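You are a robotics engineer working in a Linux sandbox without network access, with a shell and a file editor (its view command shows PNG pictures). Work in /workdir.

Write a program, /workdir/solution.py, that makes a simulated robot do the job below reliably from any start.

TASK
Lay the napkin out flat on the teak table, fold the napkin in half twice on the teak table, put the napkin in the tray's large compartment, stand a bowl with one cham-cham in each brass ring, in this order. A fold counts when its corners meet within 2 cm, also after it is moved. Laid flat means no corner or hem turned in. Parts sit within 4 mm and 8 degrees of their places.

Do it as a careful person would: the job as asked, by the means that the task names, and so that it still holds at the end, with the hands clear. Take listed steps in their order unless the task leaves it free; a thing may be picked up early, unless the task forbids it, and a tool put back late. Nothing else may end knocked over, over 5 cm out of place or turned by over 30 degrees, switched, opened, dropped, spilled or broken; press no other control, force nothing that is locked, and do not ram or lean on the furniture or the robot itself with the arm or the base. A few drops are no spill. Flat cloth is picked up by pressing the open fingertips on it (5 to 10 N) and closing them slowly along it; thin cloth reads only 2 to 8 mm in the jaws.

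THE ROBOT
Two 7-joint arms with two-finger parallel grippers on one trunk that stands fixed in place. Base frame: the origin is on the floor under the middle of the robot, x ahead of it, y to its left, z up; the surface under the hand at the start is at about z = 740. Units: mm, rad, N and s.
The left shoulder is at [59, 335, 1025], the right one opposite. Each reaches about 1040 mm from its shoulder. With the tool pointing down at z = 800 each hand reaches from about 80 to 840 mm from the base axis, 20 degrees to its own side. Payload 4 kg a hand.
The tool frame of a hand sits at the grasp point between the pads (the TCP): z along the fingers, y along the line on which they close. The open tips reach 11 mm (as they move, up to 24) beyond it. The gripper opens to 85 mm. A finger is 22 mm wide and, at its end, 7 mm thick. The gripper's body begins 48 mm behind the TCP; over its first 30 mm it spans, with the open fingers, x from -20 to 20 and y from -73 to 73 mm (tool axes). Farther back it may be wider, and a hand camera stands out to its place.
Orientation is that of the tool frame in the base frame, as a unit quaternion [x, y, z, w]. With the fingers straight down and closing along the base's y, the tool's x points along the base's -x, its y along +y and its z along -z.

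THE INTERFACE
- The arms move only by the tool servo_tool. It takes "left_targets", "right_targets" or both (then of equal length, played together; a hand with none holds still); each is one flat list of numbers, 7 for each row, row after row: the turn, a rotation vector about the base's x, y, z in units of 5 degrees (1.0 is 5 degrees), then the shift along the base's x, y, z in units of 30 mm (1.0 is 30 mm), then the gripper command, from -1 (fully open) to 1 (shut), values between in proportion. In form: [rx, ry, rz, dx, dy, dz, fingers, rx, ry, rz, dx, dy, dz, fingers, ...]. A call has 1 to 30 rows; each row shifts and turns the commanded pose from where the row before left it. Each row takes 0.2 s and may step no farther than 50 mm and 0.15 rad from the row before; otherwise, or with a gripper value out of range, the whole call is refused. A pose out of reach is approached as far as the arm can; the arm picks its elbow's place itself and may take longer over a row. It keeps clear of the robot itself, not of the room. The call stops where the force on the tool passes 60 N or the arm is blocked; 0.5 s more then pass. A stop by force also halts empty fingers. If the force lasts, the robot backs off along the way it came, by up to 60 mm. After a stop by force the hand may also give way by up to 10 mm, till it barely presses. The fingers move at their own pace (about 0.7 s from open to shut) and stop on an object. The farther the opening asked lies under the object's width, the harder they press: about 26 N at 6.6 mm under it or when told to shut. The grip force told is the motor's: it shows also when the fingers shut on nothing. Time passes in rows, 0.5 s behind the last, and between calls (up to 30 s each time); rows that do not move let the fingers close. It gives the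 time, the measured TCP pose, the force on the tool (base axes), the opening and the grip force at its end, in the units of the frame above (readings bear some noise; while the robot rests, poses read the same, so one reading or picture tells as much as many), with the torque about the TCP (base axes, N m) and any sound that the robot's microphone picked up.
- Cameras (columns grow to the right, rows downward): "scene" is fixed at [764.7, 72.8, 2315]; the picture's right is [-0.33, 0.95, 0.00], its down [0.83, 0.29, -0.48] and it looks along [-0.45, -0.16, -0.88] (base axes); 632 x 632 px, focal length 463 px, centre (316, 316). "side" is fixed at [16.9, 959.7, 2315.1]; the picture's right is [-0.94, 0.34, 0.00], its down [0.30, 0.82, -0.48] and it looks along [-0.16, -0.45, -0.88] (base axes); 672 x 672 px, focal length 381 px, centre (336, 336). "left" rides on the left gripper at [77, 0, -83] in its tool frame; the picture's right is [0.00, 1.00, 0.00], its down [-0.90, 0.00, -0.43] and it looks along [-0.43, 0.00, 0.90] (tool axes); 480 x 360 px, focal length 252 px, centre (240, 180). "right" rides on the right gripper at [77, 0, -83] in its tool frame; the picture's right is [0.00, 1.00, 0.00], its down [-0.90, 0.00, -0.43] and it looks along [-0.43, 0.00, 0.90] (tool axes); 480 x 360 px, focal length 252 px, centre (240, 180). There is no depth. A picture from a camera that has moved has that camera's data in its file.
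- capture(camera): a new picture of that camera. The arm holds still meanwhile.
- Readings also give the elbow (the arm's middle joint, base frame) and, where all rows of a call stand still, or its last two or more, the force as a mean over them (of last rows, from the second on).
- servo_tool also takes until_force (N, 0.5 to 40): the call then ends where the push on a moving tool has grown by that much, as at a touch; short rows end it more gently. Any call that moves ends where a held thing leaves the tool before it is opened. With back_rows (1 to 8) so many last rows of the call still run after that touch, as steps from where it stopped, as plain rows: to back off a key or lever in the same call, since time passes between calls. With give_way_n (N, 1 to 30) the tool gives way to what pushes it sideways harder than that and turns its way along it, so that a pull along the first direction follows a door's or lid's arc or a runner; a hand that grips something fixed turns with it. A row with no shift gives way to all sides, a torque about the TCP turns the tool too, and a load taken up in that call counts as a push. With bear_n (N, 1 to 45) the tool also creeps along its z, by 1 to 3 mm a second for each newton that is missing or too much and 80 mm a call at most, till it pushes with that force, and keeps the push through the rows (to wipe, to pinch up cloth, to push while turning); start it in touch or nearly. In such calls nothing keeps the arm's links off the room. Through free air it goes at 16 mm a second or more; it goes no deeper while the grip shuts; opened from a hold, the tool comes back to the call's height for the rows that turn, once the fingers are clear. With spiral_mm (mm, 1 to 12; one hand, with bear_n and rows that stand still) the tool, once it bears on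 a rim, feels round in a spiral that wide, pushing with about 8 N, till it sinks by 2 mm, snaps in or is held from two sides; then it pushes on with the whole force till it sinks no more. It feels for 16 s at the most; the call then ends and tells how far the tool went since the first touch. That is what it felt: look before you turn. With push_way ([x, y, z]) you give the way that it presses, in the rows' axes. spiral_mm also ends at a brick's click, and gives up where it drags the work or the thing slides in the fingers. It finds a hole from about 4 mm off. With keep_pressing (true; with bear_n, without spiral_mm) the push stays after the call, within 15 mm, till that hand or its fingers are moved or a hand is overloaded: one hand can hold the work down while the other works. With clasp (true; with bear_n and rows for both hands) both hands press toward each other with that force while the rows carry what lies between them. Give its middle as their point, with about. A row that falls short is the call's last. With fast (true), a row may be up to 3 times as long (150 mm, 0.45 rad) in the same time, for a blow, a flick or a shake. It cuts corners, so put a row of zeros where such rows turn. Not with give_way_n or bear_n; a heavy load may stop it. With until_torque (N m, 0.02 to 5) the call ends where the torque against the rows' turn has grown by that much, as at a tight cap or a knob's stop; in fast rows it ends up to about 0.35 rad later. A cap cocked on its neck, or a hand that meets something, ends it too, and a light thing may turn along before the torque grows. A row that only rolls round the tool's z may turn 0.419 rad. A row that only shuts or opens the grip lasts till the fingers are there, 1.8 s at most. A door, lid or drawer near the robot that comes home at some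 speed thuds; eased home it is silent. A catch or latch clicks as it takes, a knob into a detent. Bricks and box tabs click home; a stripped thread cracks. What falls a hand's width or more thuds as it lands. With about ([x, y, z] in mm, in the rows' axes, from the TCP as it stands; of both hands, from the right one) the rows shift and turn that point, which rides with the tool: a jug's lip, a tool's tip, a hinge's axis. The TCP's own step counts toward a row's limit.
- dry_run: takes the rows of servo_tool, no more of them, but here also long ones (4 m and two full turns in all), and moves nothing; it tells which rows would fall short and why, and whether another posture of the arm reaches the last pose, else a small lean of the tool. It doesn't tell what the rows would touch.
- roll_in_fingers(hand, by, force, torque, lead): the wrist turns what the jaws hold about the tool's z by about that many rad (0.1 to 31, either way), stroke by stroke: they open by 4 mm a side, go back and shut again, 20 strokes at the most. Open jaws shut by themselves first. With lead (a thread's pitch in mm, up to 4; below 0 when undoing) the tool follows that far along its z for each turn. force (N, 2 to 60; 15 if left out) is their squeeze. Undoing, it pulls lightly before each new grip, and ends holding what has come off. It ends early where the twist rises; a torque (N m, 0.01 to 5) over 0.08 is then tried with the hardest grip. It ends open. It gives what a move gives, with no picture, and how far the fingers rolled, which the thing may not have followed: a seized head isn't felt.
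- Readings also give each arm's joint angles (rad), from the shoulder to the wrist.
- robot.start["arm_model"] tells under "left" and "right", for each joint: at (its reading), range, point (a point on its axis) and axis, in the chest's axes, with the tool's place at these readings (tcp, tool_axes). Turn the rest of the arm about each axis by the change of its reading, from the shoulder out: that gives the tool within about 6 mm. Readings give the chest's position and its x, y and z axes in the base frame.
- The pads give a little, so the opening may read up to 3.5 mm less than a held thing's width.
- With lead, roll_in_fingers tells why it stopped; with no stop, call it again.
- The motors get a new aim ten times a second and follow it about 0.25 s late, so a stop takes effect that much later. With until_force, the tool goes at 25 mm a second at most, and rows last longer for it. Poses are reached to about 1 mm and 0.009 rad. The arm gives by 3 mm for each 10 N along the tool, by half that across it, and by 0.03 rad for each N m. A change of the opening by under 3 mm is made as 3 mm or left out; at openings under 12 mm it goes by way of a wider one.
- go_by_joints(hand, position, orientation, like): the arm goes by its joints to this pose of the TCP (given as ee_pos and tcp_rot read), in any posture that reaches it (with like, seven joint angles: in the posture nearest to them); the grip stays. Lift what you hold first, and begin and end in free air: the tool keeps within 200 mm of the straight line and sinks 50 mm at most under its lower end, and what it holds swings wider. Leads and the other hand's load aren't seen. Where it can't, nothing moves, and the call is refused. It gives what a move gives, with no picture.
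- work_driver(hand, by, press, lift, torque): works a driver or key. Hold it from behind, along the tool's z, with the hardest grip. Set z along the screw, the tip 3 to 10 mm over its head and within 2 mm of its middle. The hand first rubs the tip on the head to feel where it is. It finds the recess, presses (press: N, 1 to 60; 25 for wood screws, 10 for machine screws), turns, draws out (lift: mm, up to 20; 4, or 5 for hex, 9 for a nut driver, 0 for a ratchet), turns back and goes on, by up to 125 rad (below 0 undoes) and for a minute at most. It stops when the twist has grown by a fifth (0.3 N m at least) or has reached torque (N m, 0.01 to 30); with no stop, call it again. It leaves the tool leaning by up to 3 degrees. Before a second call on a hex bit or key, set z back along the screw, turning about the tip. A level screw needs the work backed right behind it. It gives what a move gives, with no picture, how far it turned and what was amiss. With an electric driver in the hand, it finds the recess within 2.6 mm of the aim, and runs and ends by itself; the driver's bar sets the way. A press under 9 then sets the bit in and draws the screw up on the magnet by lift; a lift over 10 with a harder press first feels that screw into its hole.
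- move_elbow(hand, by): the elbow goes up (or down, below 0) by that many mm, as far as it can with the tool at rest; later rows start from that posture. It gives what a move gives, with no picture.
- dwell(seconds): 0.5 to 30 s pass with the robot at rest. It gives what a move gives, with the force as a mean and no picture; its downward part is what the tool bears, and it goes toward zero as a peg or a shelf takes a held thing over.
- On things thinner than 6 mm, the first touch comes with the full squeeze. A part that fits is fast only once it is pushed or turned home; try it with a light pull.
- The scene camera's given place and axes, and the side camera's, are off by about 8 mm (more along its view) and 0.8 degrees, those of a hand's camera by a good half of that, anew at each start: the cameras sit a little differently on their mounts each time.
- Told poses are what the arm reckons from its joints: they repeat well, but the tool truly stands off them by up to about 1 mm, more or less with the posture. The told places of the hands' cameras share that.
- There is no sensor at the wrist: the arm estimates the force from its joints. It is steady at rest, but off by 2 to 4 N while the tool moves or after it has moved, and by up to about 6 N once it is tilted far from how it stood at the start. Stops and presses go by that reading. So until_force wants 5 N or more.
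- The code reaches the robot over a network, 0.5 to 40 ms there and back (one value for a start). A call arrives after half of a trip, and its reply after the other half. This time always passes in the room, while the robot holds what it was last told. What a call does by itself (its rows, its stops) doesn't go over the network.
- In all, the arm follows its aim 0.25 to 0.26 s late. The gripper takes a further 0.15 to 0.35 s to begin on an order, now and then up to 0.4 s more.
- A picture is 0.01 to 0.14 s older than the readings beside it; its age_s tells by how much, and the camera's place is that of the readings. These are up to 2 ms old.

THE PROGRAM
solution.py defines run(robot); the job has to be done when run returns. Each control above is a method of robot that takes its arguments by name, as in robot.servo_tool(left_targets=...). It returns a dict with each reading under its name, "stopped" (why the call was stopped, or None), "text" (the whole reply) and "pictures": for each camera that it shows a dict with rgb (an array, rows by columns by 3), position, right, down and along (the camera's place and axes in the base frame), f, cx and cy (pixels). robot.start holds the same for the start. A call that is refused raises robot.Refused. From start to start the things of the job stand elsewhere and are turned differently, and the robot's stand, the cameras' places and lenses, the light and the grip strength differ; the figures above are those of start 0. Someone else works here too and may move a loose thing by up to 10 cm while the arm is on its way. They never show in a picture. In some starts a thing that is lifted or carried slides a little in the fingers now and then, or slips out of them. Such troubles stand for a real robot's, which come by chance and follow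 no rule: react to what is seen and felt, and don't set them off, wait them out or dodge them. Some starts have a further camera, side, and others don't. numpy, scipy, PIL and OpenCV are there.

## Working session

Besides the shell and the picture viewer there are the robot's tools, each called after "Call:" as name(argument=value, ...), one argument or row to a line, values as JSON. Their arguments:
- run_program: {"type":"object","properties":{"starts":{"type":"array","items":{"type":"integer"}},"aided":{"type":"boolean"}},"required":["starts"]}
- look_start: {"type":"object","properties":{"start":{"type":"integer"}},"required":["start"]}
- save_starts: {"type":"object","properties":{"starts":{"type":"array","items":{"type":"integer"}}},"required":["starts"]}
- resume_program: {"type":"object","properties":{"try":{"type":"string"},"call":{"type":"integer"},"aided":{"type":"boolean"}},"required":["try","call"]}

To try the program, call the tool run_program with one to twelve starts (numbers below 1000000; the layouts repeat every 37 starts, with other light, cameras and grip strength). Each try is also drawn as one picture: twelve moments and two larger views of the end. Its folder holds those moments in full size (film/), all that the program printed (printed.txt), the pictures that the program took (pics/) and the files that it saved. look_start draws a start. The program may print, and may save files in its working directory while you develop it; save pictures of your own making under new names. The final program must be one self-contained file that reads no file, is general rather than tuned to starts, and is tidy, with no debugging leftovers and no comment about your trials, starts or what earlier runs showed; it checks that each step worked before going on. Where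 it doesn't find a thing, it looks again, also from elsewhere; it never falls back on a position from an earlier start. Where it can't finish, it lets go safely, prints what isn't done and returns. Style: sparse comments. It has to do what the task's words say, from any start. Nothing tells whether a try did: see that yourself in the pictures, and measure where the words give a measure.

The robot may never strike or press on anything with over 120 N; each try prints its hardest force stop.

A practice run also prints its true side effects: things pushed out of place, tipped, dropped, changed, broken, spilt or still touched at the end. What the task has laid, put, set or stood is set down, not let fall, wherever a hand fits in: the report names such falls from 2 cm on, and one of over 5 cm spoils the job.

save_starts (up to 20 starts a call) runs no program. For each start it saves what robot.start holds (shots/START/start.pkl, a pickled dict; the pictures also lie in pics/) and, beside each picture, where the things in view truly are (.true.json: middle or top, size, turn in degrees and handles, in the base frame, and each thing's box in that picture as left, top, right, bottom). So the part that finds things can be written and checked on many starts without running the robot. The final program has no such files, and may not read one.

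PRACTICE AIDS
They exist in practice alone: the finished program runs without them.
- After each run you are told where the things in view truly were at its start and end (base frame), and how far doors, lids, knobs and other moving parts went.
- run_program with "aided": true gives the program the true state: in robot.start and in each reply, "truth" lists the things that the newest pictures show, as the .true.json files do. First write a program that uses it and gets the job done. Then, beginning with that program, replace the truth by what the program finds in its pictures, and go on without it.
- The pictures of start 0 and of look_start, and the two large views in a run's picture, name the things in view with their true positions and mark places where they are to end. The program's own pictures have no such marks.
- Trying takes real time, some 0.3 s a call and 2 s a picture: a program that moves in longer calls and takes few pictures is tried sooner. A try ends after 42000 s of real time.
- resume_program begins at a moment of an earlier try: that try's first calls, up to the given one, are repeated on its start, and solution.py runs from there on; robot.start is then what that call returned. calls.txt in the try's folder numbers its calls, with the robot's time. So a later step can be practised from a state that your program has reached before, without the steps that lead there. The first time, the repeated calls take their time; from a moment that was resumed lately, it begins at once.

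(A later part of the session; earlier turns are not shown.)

View /workdir/dev/t.png

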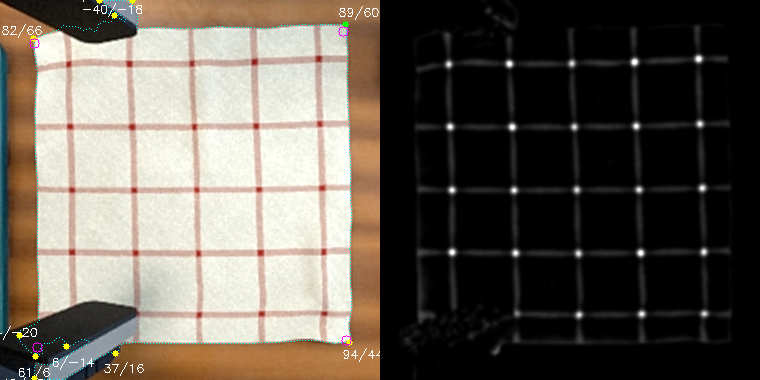

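```bash
cd /workdir; ls; ls dev runs; cat dev/p1.py
```

```text
dev
pics
runs
shots
solution.py
start0
dev:
ba.pkl
ba.py
base0.py
base1.py
base2.py
caps.py
e1.py
e10.py
e2.py
e3.py
e4.py
e5.py
e6.py
e7.py
e8.py
e9.py
fc.py
keys0.py
m0.png
m20.png
mont.py
n.png
off
p1.py
s1.py
t.png
t1.py
t2.py
tile.py
vt.py

runs:
003_start0
004_start0
004_start37
006_start0
006_start111
006_start148
006_start185
006_start222
006_start259
006_start296
006_start333
006_start37
006_start370
006_start407
006_start74
007_start0
007_start111
007_start185
007_start37
008_start0
009_start0
009_start111
009_start148
009_start185
009_start37
009_start74
010_start148
011_start148
012_start148
013_start148
014_start148
015_start148
016_start1
016_start11
016_start13
016_start2
016_start21
016_start22
016_start23
016_start25
016_start3
016_start33
016_start7
016_start9
"""Lay out and fold the napkin, put it in the tray, and serve two bowls of cham-cham."""
import itertools

import cv2
import numpy as np
from scipy import ndimage
from scipy.optimize import minimize
from scipy.spatial.transform import Rotation

TABLE = 740.0
NAPKIN, FIRST_STRIPE, STRIPE_PITCH = 310.0, 31.0, 62.0
TRAY_FLOOR, TRAY_RIM = TABLE + 4, TABLE + 18
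RING_TOP, RING_INNER, RING_OUTER = TABLE + 8, 36.0, 41.0
BOWL_RADIUS, BOWL_HEIGHT = 37.5, 28.0
PLATE_RADIUS, PLATE_RIM, PLATE_FLOOR = 70.0, TABLE + 16, TABLE + 5
SWEET_WIDTH, SWEET_HEIGHT = 24.0, 20.0

HANDS = ('left', 'right')
SIDE = {'left': 1, 'right': -1}
OTHER = {'left': 'right', 'right': 'left'}
SHOULDER = {hand: np.array([59.0, 335.0 * side, 1025.0]) for hand, side in SIDE.items()}
CAMERA_AT = np.array([77.0, 0.0, -83.0])
CAMERA_AXES = np.array([[0, 1, 0], [-0.9027, 0, -0.4302], [-0.4302, 0, 0.9027]])
OPEN = 85.0


class Trouble(Exception):
    """A step did not work out."""


def norm(v):
    return float(np.linalg.norm(v))


def unit(v):
    return np.asarray(v, float) / (norm(v) + 1e-9)


def heading(v):
    return float(np.degrees(np.arctan2(v[1], v[0])))


def way(degrees):
    return np.array([np.cos(np.radians(degrees)), np.sin(np.radians(degrees))])


def left_of(v):
    return np.array([-v[1], v[0]])


# ---------------------------------------------------------------- pictures

def mount_offset(picture):
    """Shift (mm) and roll (rad) of a hand camera on its mount, from the edges of the open pads."""
    edges = [((11, 44, 6), (11, 44, -23.5), (0, 1, 0), 2), ((11, 49.2, -2), (11, 49.2, -23.5), (0, -1, 0), 2),
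             ((11, 45, -25.5), (11, 48.2, -25.5), (0, 0, 1), 2), ((11, 43, 8.7), (11, 44, 8.7), (0, 0, 1), 0),
             ((-11, 42.5, 4), (-11, 42.5, -20), (-1, 0, 0), 0), ((7, 42.5, 11.8), (-6, 42.5, 11.8), (0, 0, 1), 0)]
    pairs, channels = [], []
    for (start, end, brighter, channel), side in itertools.product(edges, (1, -1)):
        line = np.linspace(start, end, 8)
        pairs.append(np.stack([line + 0.5 * np.array(brighter), line - 0.5 * np.array(brighter)]) * (1, side, 1))
        channels += [channel] * 8
    points = (np.concatenate(pairs, 1) - CAMERA_AT) @ CAMERA_AXES.T
    root = np.sqrt(picture['rgb'].astype(np.float32))

    def contrast(image, guesses):
        seen = points - guesses[:, None, None, :3]
        u, v = np.moveaxis(seen[..., :2] / seen[..., 2:] * picture['f'], -1, 0)
        roll = guesses[:, 3, None, None] / 200
        where = [picture['cy'] - 0.5 + v + roll * u, picture['cx'] - 0.5 + u - roll * v, np.broadcast_to(channels, u.shape)]
        level = ndimage.map_coordinates(image, where, order=1)
        return (level[:, 0] - level[:, 1]).mean(1)

    grid = np.mgrid[-11:12, -11:12, -18:19:2, 0:1].reshape(4, -1).T.astype(float)
    best = grid[np.argmax(contrast(cv2.GaussianBlur(root, (0, 0), 1.5), grid))]
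    fine = cv2.GaussianBlur(root, (0, 0), 0.8)
    best = minimize(lambda guess: -contrast(fine, guess[None])[0], best, method='Nelder-Mead',
                    options={'initial_simplex': np.vstack([best, best + np.eye(4)]), 'xatol': 0.03, 'fatol': 1e-3}).x
    return best[:3] - (0, 0, 1), best[3] / 200


class Shot:
    """A picture from a hand camera, with the mount's offset taken out."""

    def __init__(self, picture, offset):
        axes = np.array([picture['right'], picture['down'], picture['along']], float)
        self.rgb = picture['rgb'].astype(np.float32)
        self.centre = np.array(picture['position']) + offset[0] @ axes
        self.axes = Rotation.from_rotvec([0, 0, offset[1]]).as_matrix() @ axes
        self.f, self.cx, self.cy = picture['f'], picture['cx'], picture['cy']

    def sample(self, points):
        """The colours at these points, and which of them are in view and clear of the open fingers."""
        seen = (points - self.centre) @ self.axes.T
        u, v = np.moveaxis(seen[..., :2] / np.maximum(seen[..., 2:], 1) * self.f, -1, 0)
        inside = (abs(u) < self.cx - 2) & (abs(v) < self.cy - 2)
        clear = (v < 25 + 0.5 * np.maximum(abs(u) - 135, 0)) | ((abs(u) < 64) & (v < 130))
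        colours = cv2.remap(self.rgb, (u + self.cx - 0.5).astype(np.float32), (v + self.cy - 0.5).astype(np.float32),
                            cv2.INTER_CUBIC)
        return np.maximum(colours, 0), inside & clear


class Plan:
    """The level z seen from straight above, put together from shots. Rows run along x, columns along y."""

    def __init__(self, shots, z, centre, half, scale):
        size = np.broadcast_to(2 * np.asarray(half) / scale, 2).astype(int)
        self.scale, self.origin = scale, np.asarray(centre[:2], float) - half
        self.xy = self.origin + scale * np.moveaxis(np.mgrid[:size[0], :size[1]], 0, -1)
        points = np.dstack([self.xy, np.full(size, z)])
        self.rgb, best = np.zeros((*size, 3), np.float32), np.zeros(size)
        for shot in shots:
            colours, clear = shot.sample(points)
            steepness = clear * (shot.centre[2] - z) / np.linalg.norm(points - shot.centre, axis=-1)
            self.rgb[steepness > best] = colours[steepness > best]
            best = np.maximum(best, steepness)
        self.seen = best > 0
        level = np.log(self.blur(self.rgb, 1.0) + 4)
        self.red, self.yellow, self.light = level[..., 0] - level[..., 1], level[..., 1] - level[..., 2], level[..., 1]
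        self.woody = np.minimum(self.red, self.yellow)
        self.teal = self.seen & (self.red < -0.3)

    def blur(self, image, mm):
        return cv2.GaussianBlur(image.astype(np.float32), (0, 0), mm / self.scale)

    def disc(self, mm):
        width = 2 * max(1, round(mm / self.scale)) + 1
        return cv2.getStructuringElement(cv2.MORPH_ELLIPSE, (width, width))

    def shape(self, mask, operation, mm):
        return cv2.morphologyEx(mask.astype(np.uint8), operation, self.disc(mm)) > 0

    def within(self, centre, radius):
        return np.linalg.norm(self.xy - centre, axis=-1) < radius

    def at(self, image, points):
        index = (np.asarray(points) - self.origin) / self.scale
        return ndimage.map_coordinates(image.astype(np.float32), np.moveaxis(index, -1, 0), order=1)

    def peaks(self, score, least, apart):
        found, score = [], score.copy()
        while score.max() > least:
            index = np.unravel_index(np.argmax(score), score.shape)
            found.append(self.xy[index])
            score[self.within(self.xy[index], apart)] = least
        return found

    def roundness(self, radius):
        """For each centre, the share of a circle of this radius that runs along an edge."""
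        root = self.blur(np.sqrt(self.rgb), 0.7 * self.scale)
        gx, gy = (np.gradient(root, axis=axis) for axis in (0, 1))
        gain = self.shape(self.seen, cv2.MORPH_ERODE, 3 * self.scale) / ((gx ** 2 + gy ** 2).sum(-1) + 0.25)
        reach = int(radius / self.scale) + 5
        x, y = np.mgrid[-reach:reach + 1, -reach:reach + 1]
        band = np.exp(-0.5 * (np.hypot(x, y) - radius / self.scale) ** 2)
        twice = 2 * np.arctan2(y, x)
        return sum(cv2.filter2D((part.sum(-1) * gain).astype(np.float32), -1, band * turn / band.sum(),
                                borderType=cv2.BORDER_CONSTANT)
                   for part, turn in ((gx ** 2 - gy ** 2, np.cos(twice)), (2 * gx * gy, np.sin(twice))))

    def greyness(self, radius):
        """For each centre, the share of a disc that is neither wood nor tray."""
        disc = self.disc(radius).astype(np.float32)
        grey = self.seen & (self.red < 0.3) & ~self.teal & (self.light > 3)
        return cv2.filter2D(grey.astype(np.float32), -1, disc / disc.sum())


def largest(mask, weight=None):
    labels, count = ndimage.label(mask)
    if not count:
        return mask
    return labels == 1 + np.argmax(ndimage.sum(mask if weight is None else weight, labels, range(1, count + 1)))


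def find_table(plan):
    """Lower and upper corner of the teak top."""
    wood = plan.seen & (plan.woody > 0.22)
    if not wood.any():
        return None
    typical = np.percentile(plan.light[wood], 70)
    top = plan.shape(wood & (plan.light > typical - 0.65), cv2.MORPH_OPEN, 8)
    top = ndimage.binary_fill_holes(largest(plan.shape(top | plan.teal, cv2.MORPH_CLOSE, 8)))
    ends = []
    for axis in (1, 0):
        rows = np.flatnonzero(top.any(1 - axis))
        part = (slice(None), rows) if axis else (rows, slice(None))
        share = top[part].sum(axis) / np.maximum(plan.seen[part].sum(axis), 20)
        ends.append(np.flatnonzero(largest(ndimage.binary_closing(share > 0.4, np.ones(15))))[[0, -1]])
    return plan.origin + plan.scale * np.array(ends).T


def find_tray(plan):
    """Lower and upper corner of the tray's rim."""
    tray = largest(plan.shape(plan.shape(plan.teal, cv2.MORPH_CLOSE, 8), cv2.MORPH_OPEN, 6))
    if tray.sum() * plan.scale ** 2 < 15000:
        return None
    return np.array([plan.xy[tray].min(0), plan.xy[tray].max(0)])


def find_rings(plan):
    brass = plan.seen & (plan.red > -0.2)
    reach = int((RING_OUTER + 5) / plan.scale)
    radius = plan.scale * np.hypot(*np.mgrid[-reach:reach + 1, -reach:reach + 1])
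    ring = (radius > RING_INNER) & (radius < RING_OUTER)
    around = (abs(radius - RING_INNER + 2) < 2) | (abs(radius - RING_OUTER - 2) < 2)
    score = cv2.filter2D(plan.blur(brass, 0.8), -1, ring / ring.sum() - around / around.sum())
    return plan.peaks(score, 0.35, 2 * RING_OUTER)


def find_dishes(plan, radius, allowed=True):
    """Centres of round grey or white dishes, the clearest first."""
    return plan.peaks(plan.roundness(radius) * (plan.greyness(radius - 4) > 0.6) * allowed, 0.33, 1.7 * radius)


def find_sweets(plan, allowed=True):
    """Centre and heading of each cham-cham."""
    pale = plan.seen & allowed & (plan.red < 0.3) & ~plan.teal & (plan.light > 3.5)
    if pale.sum() < 50:
        return []
    tint = plan.blur(plan.yellow - 0.5 * plan.red, 1.5)
    white = np.percentile(tint[pale], 25)
    labels, count = ndimage.label(plan.shape(pale & (tint > white + 0.11), cv2.MORPH_OPEN, 6))
    found = []
    for label in range(1, count + 1):
        points = plan.xy[ndimage.binary_fill_holes(labels == label)]
        spread, axes = np.linalg.eigh(np.cov(points.T))
        width, length = 4 * np.sqrt(spread)
        if 17 < width < 35 and 35 < length < 60:
            found.append((points.mean(0), heading(axes[:, 1])))
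    return found


class Corner:
    """A tip of the napkin's outline: its place, the ways its two edges leave it, and how like a true corner it is."""

    def __init__(self, index, place, ahead, back):
        self.index, self.place, self.ahead, self.back = index, place, ahead, back
        self.inward = unit(left_of(ahead) - left_of(back))
        self.angle = float(np.degrees(np.arccos(np.clip(ahead @ back, -1, 1))))
        self.square = self.pattern = 0.0

    @property
    def clean(self):
        return self.square > 0.85 and self.pattern > 0.5


class Cloth:
    """The napkin as it lies in a plan."""

    def __init__(self, plan, allowed):
        self.plan = plan
        pale = plan.seen & allowed & (plan.red > -0.2) & (plan.light > 2.6)
        pink = plan.red - plan.yellow
        pink = np.maximum(pink - plan.blur(pink, 9), 0)
        stripes = pale & (pink > 0.13) & (plan.woody < 0.35)
        core = largest(plan.shape(pale & (plan.woody < 0.3), cv2.MORPH_OPEN, 4), stripes)
        if (core & stripes).sum() * plan.scale ** 2 < 300:
            raise Trouble('the napkin is not in view')
        white = np.median(plan.woody[core])
        self.mask = self.grow(plan.shape(stripes & core, cv2.MORPH_DILATE, 5) & (plan.woody < white + 0.08), ~pale, white)
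        self.pink = plan.blur(pink * self.mask, 1.5)
        self.area = self.mask.sum() * plan.scale ** 2
        self.centre = plan.xy[self.mask].mean(0)
        self.whole = not (plan.shape(self.mask, cv2.MORPH_DILATE, 4) & ~np.pad(plan.seen[1:-1, 1:-1], 1)).any()
        self.outline = self.trace()
        self.corners = self.find_corners()

    def grow(self, seeds, barred, white):
        """Floods from the stripes and from plain wood, so that glare beside the cloth goes to the wood."""
        plan = self.plan
        markers = np.where(barred | plan.shape(plan.woody > white + 0.24, cv2.MORPH_ERODE, 2), 1, 2 * seeds)
        relief = np.dstack([250 * plan.woody + 60, 70 * np.log(plan.blur(plan.rgb[..., 2], 1) + 4) - 150, 0 * plan.woody])
        flooded = cv2.watershed(np.clip(relief, 0, 255).astype(np.uint8), markers.astype(np.int32))
        mask = plan.blur(np.select([flooded == 2, flooded < 0], [1, 0.5]), 1.2) > 0.5
        return ndimage.binary_fill_holes(largest(plan.shape(mask, cv2.MORPH_OPEN, 2), seeds))

    def trace(self):
        """The outline, counterclockwise, a point for each millimetre."""
        contour = max(cv2.findContours(self.mask.astype(np.uint8), cv2.RETR_EXTERNAL, cv2.CHAIN_APPROX_NONE)[0], key=len)
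        points = self.plan.origin + self.plan.scale * contour[:, 0, ::-1]
        if cv2.contourArea(points.astype(np.float32), oriented=True) < 0:
            points = points[::-1]
        points = ndimage.gaussian_filter1d(points, 1.0, axis=0, mode='wrap')
        run = np.r_[0, np.cumsum(np.linalg.norm(np.diff(points, axis=0), axis=1))]
        return np.column_stack([np.interp(np.arange(0, run[-1]), run, column) for column in points.T])

    def find_corners(self):
        outline = self.outline
        ahead, back = np.roll(outline, -14, 0) - outline, np.roll(outline, 14, 0) - outline
        inner = np.degrees(np.arctan2(back[:, 1], back[:, 0]) - np.arctan2(ahead[:, 1], ahead[:, 0])) % 360
        corners = []
        for index in np.flatnonzero((inner < 140) & (inner == ndimage.minimum_filter1d(inner, 25, mode='wrap'))):
            arms = [np.take(outline, index + sign * np.arange(5, 26), 0, mode='wrap') for sign in (1, -1)]
            ways = [unit(arm[10:].mean(0) - arm[:11].mean(0)) for arm in arms]
            normals = np.array([left_of(w) for w in ways])
            place = np.linalg.lstsq(normals, [n @ arm.mean(0) for n, arm in zip(normals, arms)], rcond=None)[0]
            corner = Corner(index, place if norm(place - outline[index]) < 7 else outline[index], *ways)
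            self.judge(corner)
            corners.append(corner)
        return corners

    def judge(self, corner):
        """Compares the outline with a right angle, and the stripes with those of a true corner."""
        sides = np.array([way(heading(corner.inward) + turn) for turn in (-45, 45)])
        grid = np.moveaxis(np.mgrid[-13:28:2, -13:28:2], 0, -1)
        cloth, quadrant = self.plan.at(self.mask, corner.place + grid @ sides), (grid > 0).all(-1)
        weight = np.exp(-np.linalg.norm(grid, axis=-1) / 15)
        corner.square = 1 - (weight * abs(cloth - quadrant)).sum() / (weight * quadrant).sum()
        grid = np.moveaxis(np.mgrid[4:50:2, 4:50:2], 0, -1)
        stripes = np.exp(-0.5 * ((grid - FIRST_STRIPE) / 4) ** 2).sum(-1)
        seen = self.plan.at(self.pink, corner.place + grid @ sides) + 1e-6 * grid[..., 0]
        corner.pattern = float(np.corrcoef(seen.ravel(), stripes.ravel())[0, 1])

    def quadrangle(self):
        """The outline's four corners, counterclockwise, by lines fitted to its sides."""
        box = cv2.boxPoints(cv2.minAreaRect(self.outline.astype(np.float32)))
        if cv2.contourArea(box, oriented=True) < 0:
            box = box[::-1]
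        sides = np.roll(box, -1, 0) - box
        gaps = np.array([(self.outline - start) @ left_of(unit(side)) for start, side in zip(box, sides)])
        lines = []
        for k in range(4):
            points = self.outline[np.argmin(gaps, 0) == k]
            line = cv2.fitLine(points.astype(np.float32), cv2.DIST_HUBER, 0, 0.01, 0.01).ravel()
            lines.append((left_of(line[:2]), left_of(line[:2]) @ line[2:]))
        return np.array([np.linalg.lstsq([lines[k - 1][0], lines[k][0]], [lines[k - 1][1], lines[k][1]], rcond=None)[0]
                         for k in range(4)])
```

```bash
cd /workdir; cat dev/base2.py; cat dev/s1.py; cat dev/vt.py dev/caps.py
```

```text
import time, pickle, os
import numpy as np, cv2
from scipy.spatial.transform import Rotation as Rot
START = int(os.getcwd().split('start')[-1].split('_')[0]) if 'start' in os.getcwd() else 0
LOG = open('log.txt', 'w', buffering=1)
def log(*a): print(*a, file=LOG)
def unit(v): v = np.array(v, float); return v / np.linalg.norm(v)
def ang(u): return np.degrees(np.arctan2(u[1], u[0]))
def way(a): return np.array([np.cos(np.radians(a)), np.sin(np.radians(a))])
H = ('left', 'right')
SIDE = {'left': 1, 'right': -1}
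SH = {'left': np.array([59., 335, 1025]), 'right': np.array([59., -335, 1025])}
DOWN = Rot.from_quat([0, 1, 0, 0])
def tipoff(w): return 24.3 - 57 * (1 - np.sqrt(1 - ((w / 2 - 6.3) / 57) ** 2))
def pose(xy, z, yaw, w, lean=(0, 0)): return np.array([xy[0], xy[1], z, yaw, lean[0], lean[1], w], float)
def frame(p):
    R = Rot.from_rotvec(np.radians([p[5], -p[4], 0])) * Rot.from_euler('z', p[3], degrees=True) * DOWN
    return p[:3] - tipoff(p[6]) * R.apply([0, 0, 1]), R
def reaches(h, p, slack=0):
    tcp, R = frame(p); z = R.apply([0, 0, 1])
    v = tcp - 309.5 * z - SH[h]; d = np.linalg.norm(v)
    if not 265 < d < 722 - slack: return False
    up = np.arcsin(v[2] / d) - np.arccos((d * d + 314.4 ** 2 - 420.8 ** 2) / (2 * d * 314.4))
    fore = np.array([*(np.cos(up) * unit(v[:2])), np.sin(up)])
    return fore @ z > np.cos(np.radians(107))
def leaned(h, p):
    out = unit(p[:2] - SH[h][:2])
    for a in range(0, 70, 2):
        q = p.copy(); q[4:6] += a * out
        if reaches(h, q, 8): break
    return q
def wrap(h, xy, yaw, period=360, near=None):
    az = ang(np.array(xy[:2]) - SH[h][:2]); s = SIDE[h]
    c = [yaw + k * period for k in range(-8, 9) if 5 <= s * (yaw + k * period - az) <= 350] or [yaw + k * period for k in range(-8, 9)]
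    return min(c, key=lambda y: abs(y - (az + 90 * s if near is None else near)))
def view(h, at, dist, yaw, tilt=0., w=85):
    out = unit(np.array(at[:2]) - SH[h][:2])
    for a in sorted(range(-30, 66, 3), key=abs):
        p = pose((0, 0), 0, yaw, w, (tilt - 25.5) * way(yaw) + a * out)
        tcp, R = frame(p)
        p[:3] = np.array(at) - dist * R.apply([-.33, 0, .944]) - R.apply([77, 0, -83]) - tcp
        if reaches(h, p, 8): break
    return p
class Rig:
    def __init__(s, robot):
        s.r = robot; s.last = dict(robot.start); s.n = 0; s.p = {}
        for h in H: s.sync(h, 0. if s.last[h + '_grip_width'] < 12 else min(85, s.last[h + '_grip_width']))
    def sync(s, h, w):
        R = Rot.from_quat(s.last[h + '_tcp_rot']); z = R.apply([0, 0, 1]); tip = np.array(s.last[h + '_ee_pos']) + tipoff(w) * z
        lean = np.degrees(np.arccos(np.clip(-z[2], -1, 1))) * z[:2] / (np.linalg.norm(z[:2]) + 1e-9)
        yaw = np.degrees((frame(pose((0, 0), 0, 0, w, lean))[1] * R.inv()).inv().as_rotvec() @ -z)
        yaw = yaw + 360 * round((s.p[h][3] - yaw) / 360) if h in s.p else (yaw + 45 * SIDE[h]) % (360 * SIDE[h]) - 45 * SIDE[h]
        s.p[h] = pose(tip, tip[2], yaw, w, lean)
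    def path(s, legs, **kw):
        hs = [h for h in H if any(h in l for l in legs)]
        seq = {h: [s.p[h]] for h in hs}
        for l in legs:
            a = {h: seq[h][-1] for h in hs}; b = {h: np.array(l.get(h, a[h]), float) for h in hs}; n = l.get('n', 1)
            for h in hs:
                d = b[h] - a[h]
                n = max(n, int(np.ceil(max(np.linalg.norm(frame(b[h])[0] - frame(a[h])[0]) / l.get('step', 44), np.linalg.norm(d[3:6]) / 7.5))))
            for h in hs: seq[h] += [a[h] + (b[h] - a[h]) * (i + 1) / n for i in range(n)]
        N = len(seq[hs[0]]) - 1
        for i in range(0, N, 30):
            t = time.time(); rows = {}
            for h in hs:
                q = seq[h][i:i + 31]; F = [frame(p) for p in q]
                rows[h + '_targets'] = [float(x) for (t0, R0), (t1, R1), p in zip(F, F[1:], q[1:]) for x in (*np.degrees((R1 * R0.inv()).as_rotvec()) / 5, *(t1 - t0) / 30, 1 - 2 * p[6] / 85)]
            rep = s.r.servo_tool(**rows, **kw); s.last.update(rep)
            log('go', N, f'{time.time()-t:.0f}s', rep['time'], rep['stopped'], {h: (rep[h + '_ee_pos'], rep[h + '_ft_force'], rep[h + '_grip_width'], rep[h + '_grip_force']) for h in hs})
            odd = [l for l in rep['text'].split('\n') if not any(k in l for k in ('_ee_pos', '_tcp_rot', 'ft_force', '_torque', '_grip_', 'joint angles', '_elbow', 'chest', 'time:', 'joints allow', 'mean force'))]
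            if odd: log('   !', odd)
            ok = not rep['stopped']
            for h in hs: s.p[h] = seq[h][min(i + 30, N)]
            ok = ok and all(np.linalg.norm(frame(s.p[h])[0] - rep[h + '_ee_pos']) < 10 for h in hs)
            if not ok or 'bear_n' in kw:
                for h in hs:
                    log('   sync', h, s.p[h].round(1)); s.sync(h, s.p[h][6]); log('     ->', s.p[h].round(1))
            if not ok: return False
        return True
    def go(s, kw={}, **leg): return s.path([leg], **kw)
    def settle(s, **leg): return s.path([leg, dict(n=2)])
    def look(s, cam, tag=''):
        rep = s.r.capture(camera=cam); s.last.update(rep); p = rep['pictures'][cam]
        pickle.dump(dict(s.last), open(f'cap_{s.n:03d}_{cam}_{tag}.pkl', 'wb')); s.n += 1
        for t in rep.get('truth', []): s.known = getattr(s, 'known', {}); s.known[t['name']] = [u for u in rep['truth'] if u['name'] == t['name']]
        log('look', cam, tag, [(np.array(t['own_corners']).astype(int).tolist(), t['lies_open']) for t in rep.get('truth', []) if t['name'] == 'napkin'])
        return p
    def truth(s, name): return s.known[name]
    def corners(s): return np.array(s.truth('napkin')[0]['own_corners'])
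def run(robot):
    try: main(robot)
    except Exception:
        import traceback; log(traceback.format_exc()); print('EXC')
def main(robot):
    g = Rig(robot); K = {}
    for t in robot.start['truth']: K.setdefault(t['name'], []).append(t)
    def both(tag): g.look('left', tag); g.look('right', tag)
    g.settle(left=leaned('left', pose((540, 330), 1100, 90, 85)), right=leaned('right', pose((540, -200), 1100, -90, 85))); both('ov1')
    g.settle(left=leaned('left', pose((500, 420), 1100, 90, 85, (0, -25))), right=leaned('right', pose((540, -10), 1100, -90, 85, (0, 25)))); both('ov2')
    nap = np.array(K['napkin'][0]['centre']); tray = np.array(K['teal tray'][0]['centre']); c = tray[:2] + [100, 308]
    bowls = [np.array(t['centre']) for t in K['steel katori bowl']]
    park = {'left': pose((400, 480), 1000, 90, 85), 'right': pose((400, -480), 1000, -90, 85)}
    g.go(left=park['left'])
    for h in H[::-1]:
        s = SIDE[h]; az = ang(nap - SH[h])
        for k, (yaw, tilt, dist) in enumerate([(az + s * 180, -10, 330), (az + s * 20, 20, 300), (90 * s, 0, 300)]):
            g.settle(**{h: view(h, nap, dist, yaw, tilt)}); g.look(h, f'nap{k}')
        if h == 'right':
            g.settle(right=view(h, tray, 300, -90)); g.look(h, 'tray')
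            g.settle(right=view(h, tray + [-100, 0, 0], 200, wrap(h, tray, 180))); g.look(h, 'rings')
            g.go(right=park['right'])
    h = 'left'; grip = [22, 20, 18][START % 3]
    sweets = K['coconut cham-cham']; plate = np.mean([t['centre'] for t in sweets], 0)
    g.settle(left=view(h, plate, 230, 90)); g.look(h, 'plate')
    for k, (t, b) in enumerate(zip(sweets, bowls)):
        p = np.array(t['centre']); yaw = wrap(h, p, t['yaw'], 180)
        g.settle(left=leaned(h, pose(p, 815, yaw, 40))); g.look(h, 'sweet')
        g.path([dict(left=leaned(h, pose(p, 775, yaw, 40))), dict(left=leaned(h, pose(p, 750, yaw, 40)), step=13)])
        q = g.p[h].copy(); q[6] = grip; g.path([dict(left=q, n=3), dict(n=2)])
        g.path([dict(left=q + [0, 0, 45, 0, 0, 0, 0], step=20), dict(n=1)]); g.look(h, 'held')
        yaw = wrap(h, b, yaw, near=yaw)
        g.path([dict(left=pose(b, 795, yaw, grip), step=35), dict(left=pose(b, 765, yaw, grip), step=20), dict(left=pose(b, 748, yaw, grip), step=9), dict(n=2)])
        g.path([dict(left=pose(b, 748, yaw, 34), n=2), dict(n=1), dict(left=pose(b, 815, yaw, 34), step=25)])
        g.settle(left=view(h, b, 220, 90)); g.look(h, 'bowl')
    def carry(h, a, b, za, zb):
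        yaw = wrap(h, a, 45, 90)
        g.settle(**{h: pose(a, za + 70, yaw, 85)}); g.look(h, 'overbowl')
        g.path([{h: pose(a, za + 35, yaw, 85)}, {h: pose(a, za + 15, yaw, 85), 'step': 10}])
        g.path([{h: pose(a, za + 15, yaw, 68), 'n': 3}, dict(n=2)])
        yb = wrap(h, b, 45, 90, near=yaw)
        g.path([{h: pose(a, 850, yaw, 68), 'step': 25}, {h: pose(b, 850, yb, 68), 'step': 35}, {h: pose(b, zb + 45, yb, 68), 'step': 25}, dict(n=2)]); g.look(h, 'carry')
        g.path([{h: pose(b, zb + 22, yb, 68), 'step': 15}, {h: pose(b, zb + 15, yb, 68), 'step': 4}, dict(n=2)])
        g.path([{h: pose(b, zb + 15, yb, 85), 'n': 3}, dict(n=1), {h: pose(b, zb + 70, yb, 85), 'step': 20}])
        g.settle(**{h: view(h, [*b[:2], 750], 220, 90 * SIDE[h])}); g.look(h, 'set')
    for b, s in zip(bowls, (-1, 1)):
        ring = tray[:2] + [-100, 52 * s]; ok = lambda h, p: reaches(h, pose(p, 850, 0, 85))
        if ok('left', ring): carry('left', b, ring, 740, 744); continue
        mid = [m for m in (nap[:2] + [170, -40], nap[:2] + [-160, 0], nap[:2] + [60, -150]) if ok('left', m) and ok('right', m) and m[0] > c[0] - 250 and m[1] > c[1] - 150]
        if mid:
            carry('left', b, mid[0], 740, 740); g.go(left=park['left'])
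            carry('right', mid[0], ring, 740, 744); g.go(right=park['right'])
import sys,glob,pickle,os,time
sys.path.insert(0,'/workdir/dev')
from caps import *
exec(open('/workdir/dev/p1.py').read())
np.set_printoptions(precision=1,suppress=True)
_O={}
def offs(s):
    if s not in _O:
        f=f'/workdir/dev/off/{s}.pkl'
        if not os.path.exists(f):
            os.makedirs('/workdir/dev/off',exist_ok=True)
            d=pickle.load(open(f'/workdir/shots/{s}/start.pkl','rb'));pickle.dump({h:mount_offset(d['pictures'][h]) for h in HANDS},open(f,'wb'))
        _O[s]=pickle.load(open(f,'rb'))
    return _O[s]
def shot(f):
    d,h,p=load(f)
    o=d['offsets'] if 'offsets' in d else offs(int(f.split('start')[1].split('/')[0]))
    T={}
    for t in d.get('truth',[]):T.setdefault(t['name'],[]).append(t)
    return Shot(p,o[h]),T
def px(plan,p): return tuple(int(round(v)) for v in ((np.array(p[:2])-plan.origin)/plan.scale)[::-1])
def img(plan): return np.ascontiguousarray((255*np.clip(plan.rgb/max(np.percentile(plan.rgb,99),1),0,1)**.8).astype('u1'))
def draw(c,T=None):
    im=img(c.plan)
    for p in c.outline[::3]: cv2.circle(im,px(c.plan,p),0,(0,255,255),-1)
    for k in c.corners:
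        u=px(c.plan,k.place);cv2.circle(im,u,3,(0,255,0) if k.clean else (255,255,0),-1)
        cv2.putText(im,f'{k.square*100:.0f}/{k.pattern*100:.0f}',px(c.plan,k.place-16*k.inward+[4,-18]),0,.4,(255,255,255),1)
    if T and 'napkin' in T:
        for q in T['napkin'][0]['own_corners']: cv2.circle(im,px(c.plan,q),5,(255,0,255),1)
    return im
import sys,pickle,glob,os,cv2,numpy as np
def load(f):
    d=pickle.load(open(f,'rb'));h=os.path.basename(f).split('_')[2].split('.')[0];return d,h,d['pictures'][h]
def sheet(ims,cols,out='dev/t.png'):
    H=max(i.shape[0] for i in ims);W=max(i.shape[1] for i in ims);o=[]
    for i in ims:
        if i.ndim==2:i=np.dstack([i]*3)
        c=np.zeros((H,W,3),np.uint8);c[:i.shape[0],:i.shape[1]]=i;o.append(c)
    while len(o)%cols:o.append(np.zeros_like(o[0]))
    cv2.imwrite(out,np.vstack([np.hstack(o[i:i+cols]) for i in range(0,len(o),cols)])[...,::-1])
def label(im,t):
    im=np.ascontiguousarray(im).copy();cv2.putText(im,t,(3,14),0,.5,(255,255,0),1);return im
if __name__=='__main__':
    cols,sc=int(sys.argv[1]),float(sys.argv[2]);ims=[]
    for f in sys.argv[3:]:
        d,h,p=load(f);im=cv2.resize(p['rgb'],None,fx=sc,fy=sc,interpolation=cv2.INTER_AREA if sc<1 else cv2.INTER_CUBIC)
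        ims.append(label(im,f.split('start')[1].split('/')[0]+' '+os.path.basename(f)[4:-4]))
    sheet(ims,cols)
```

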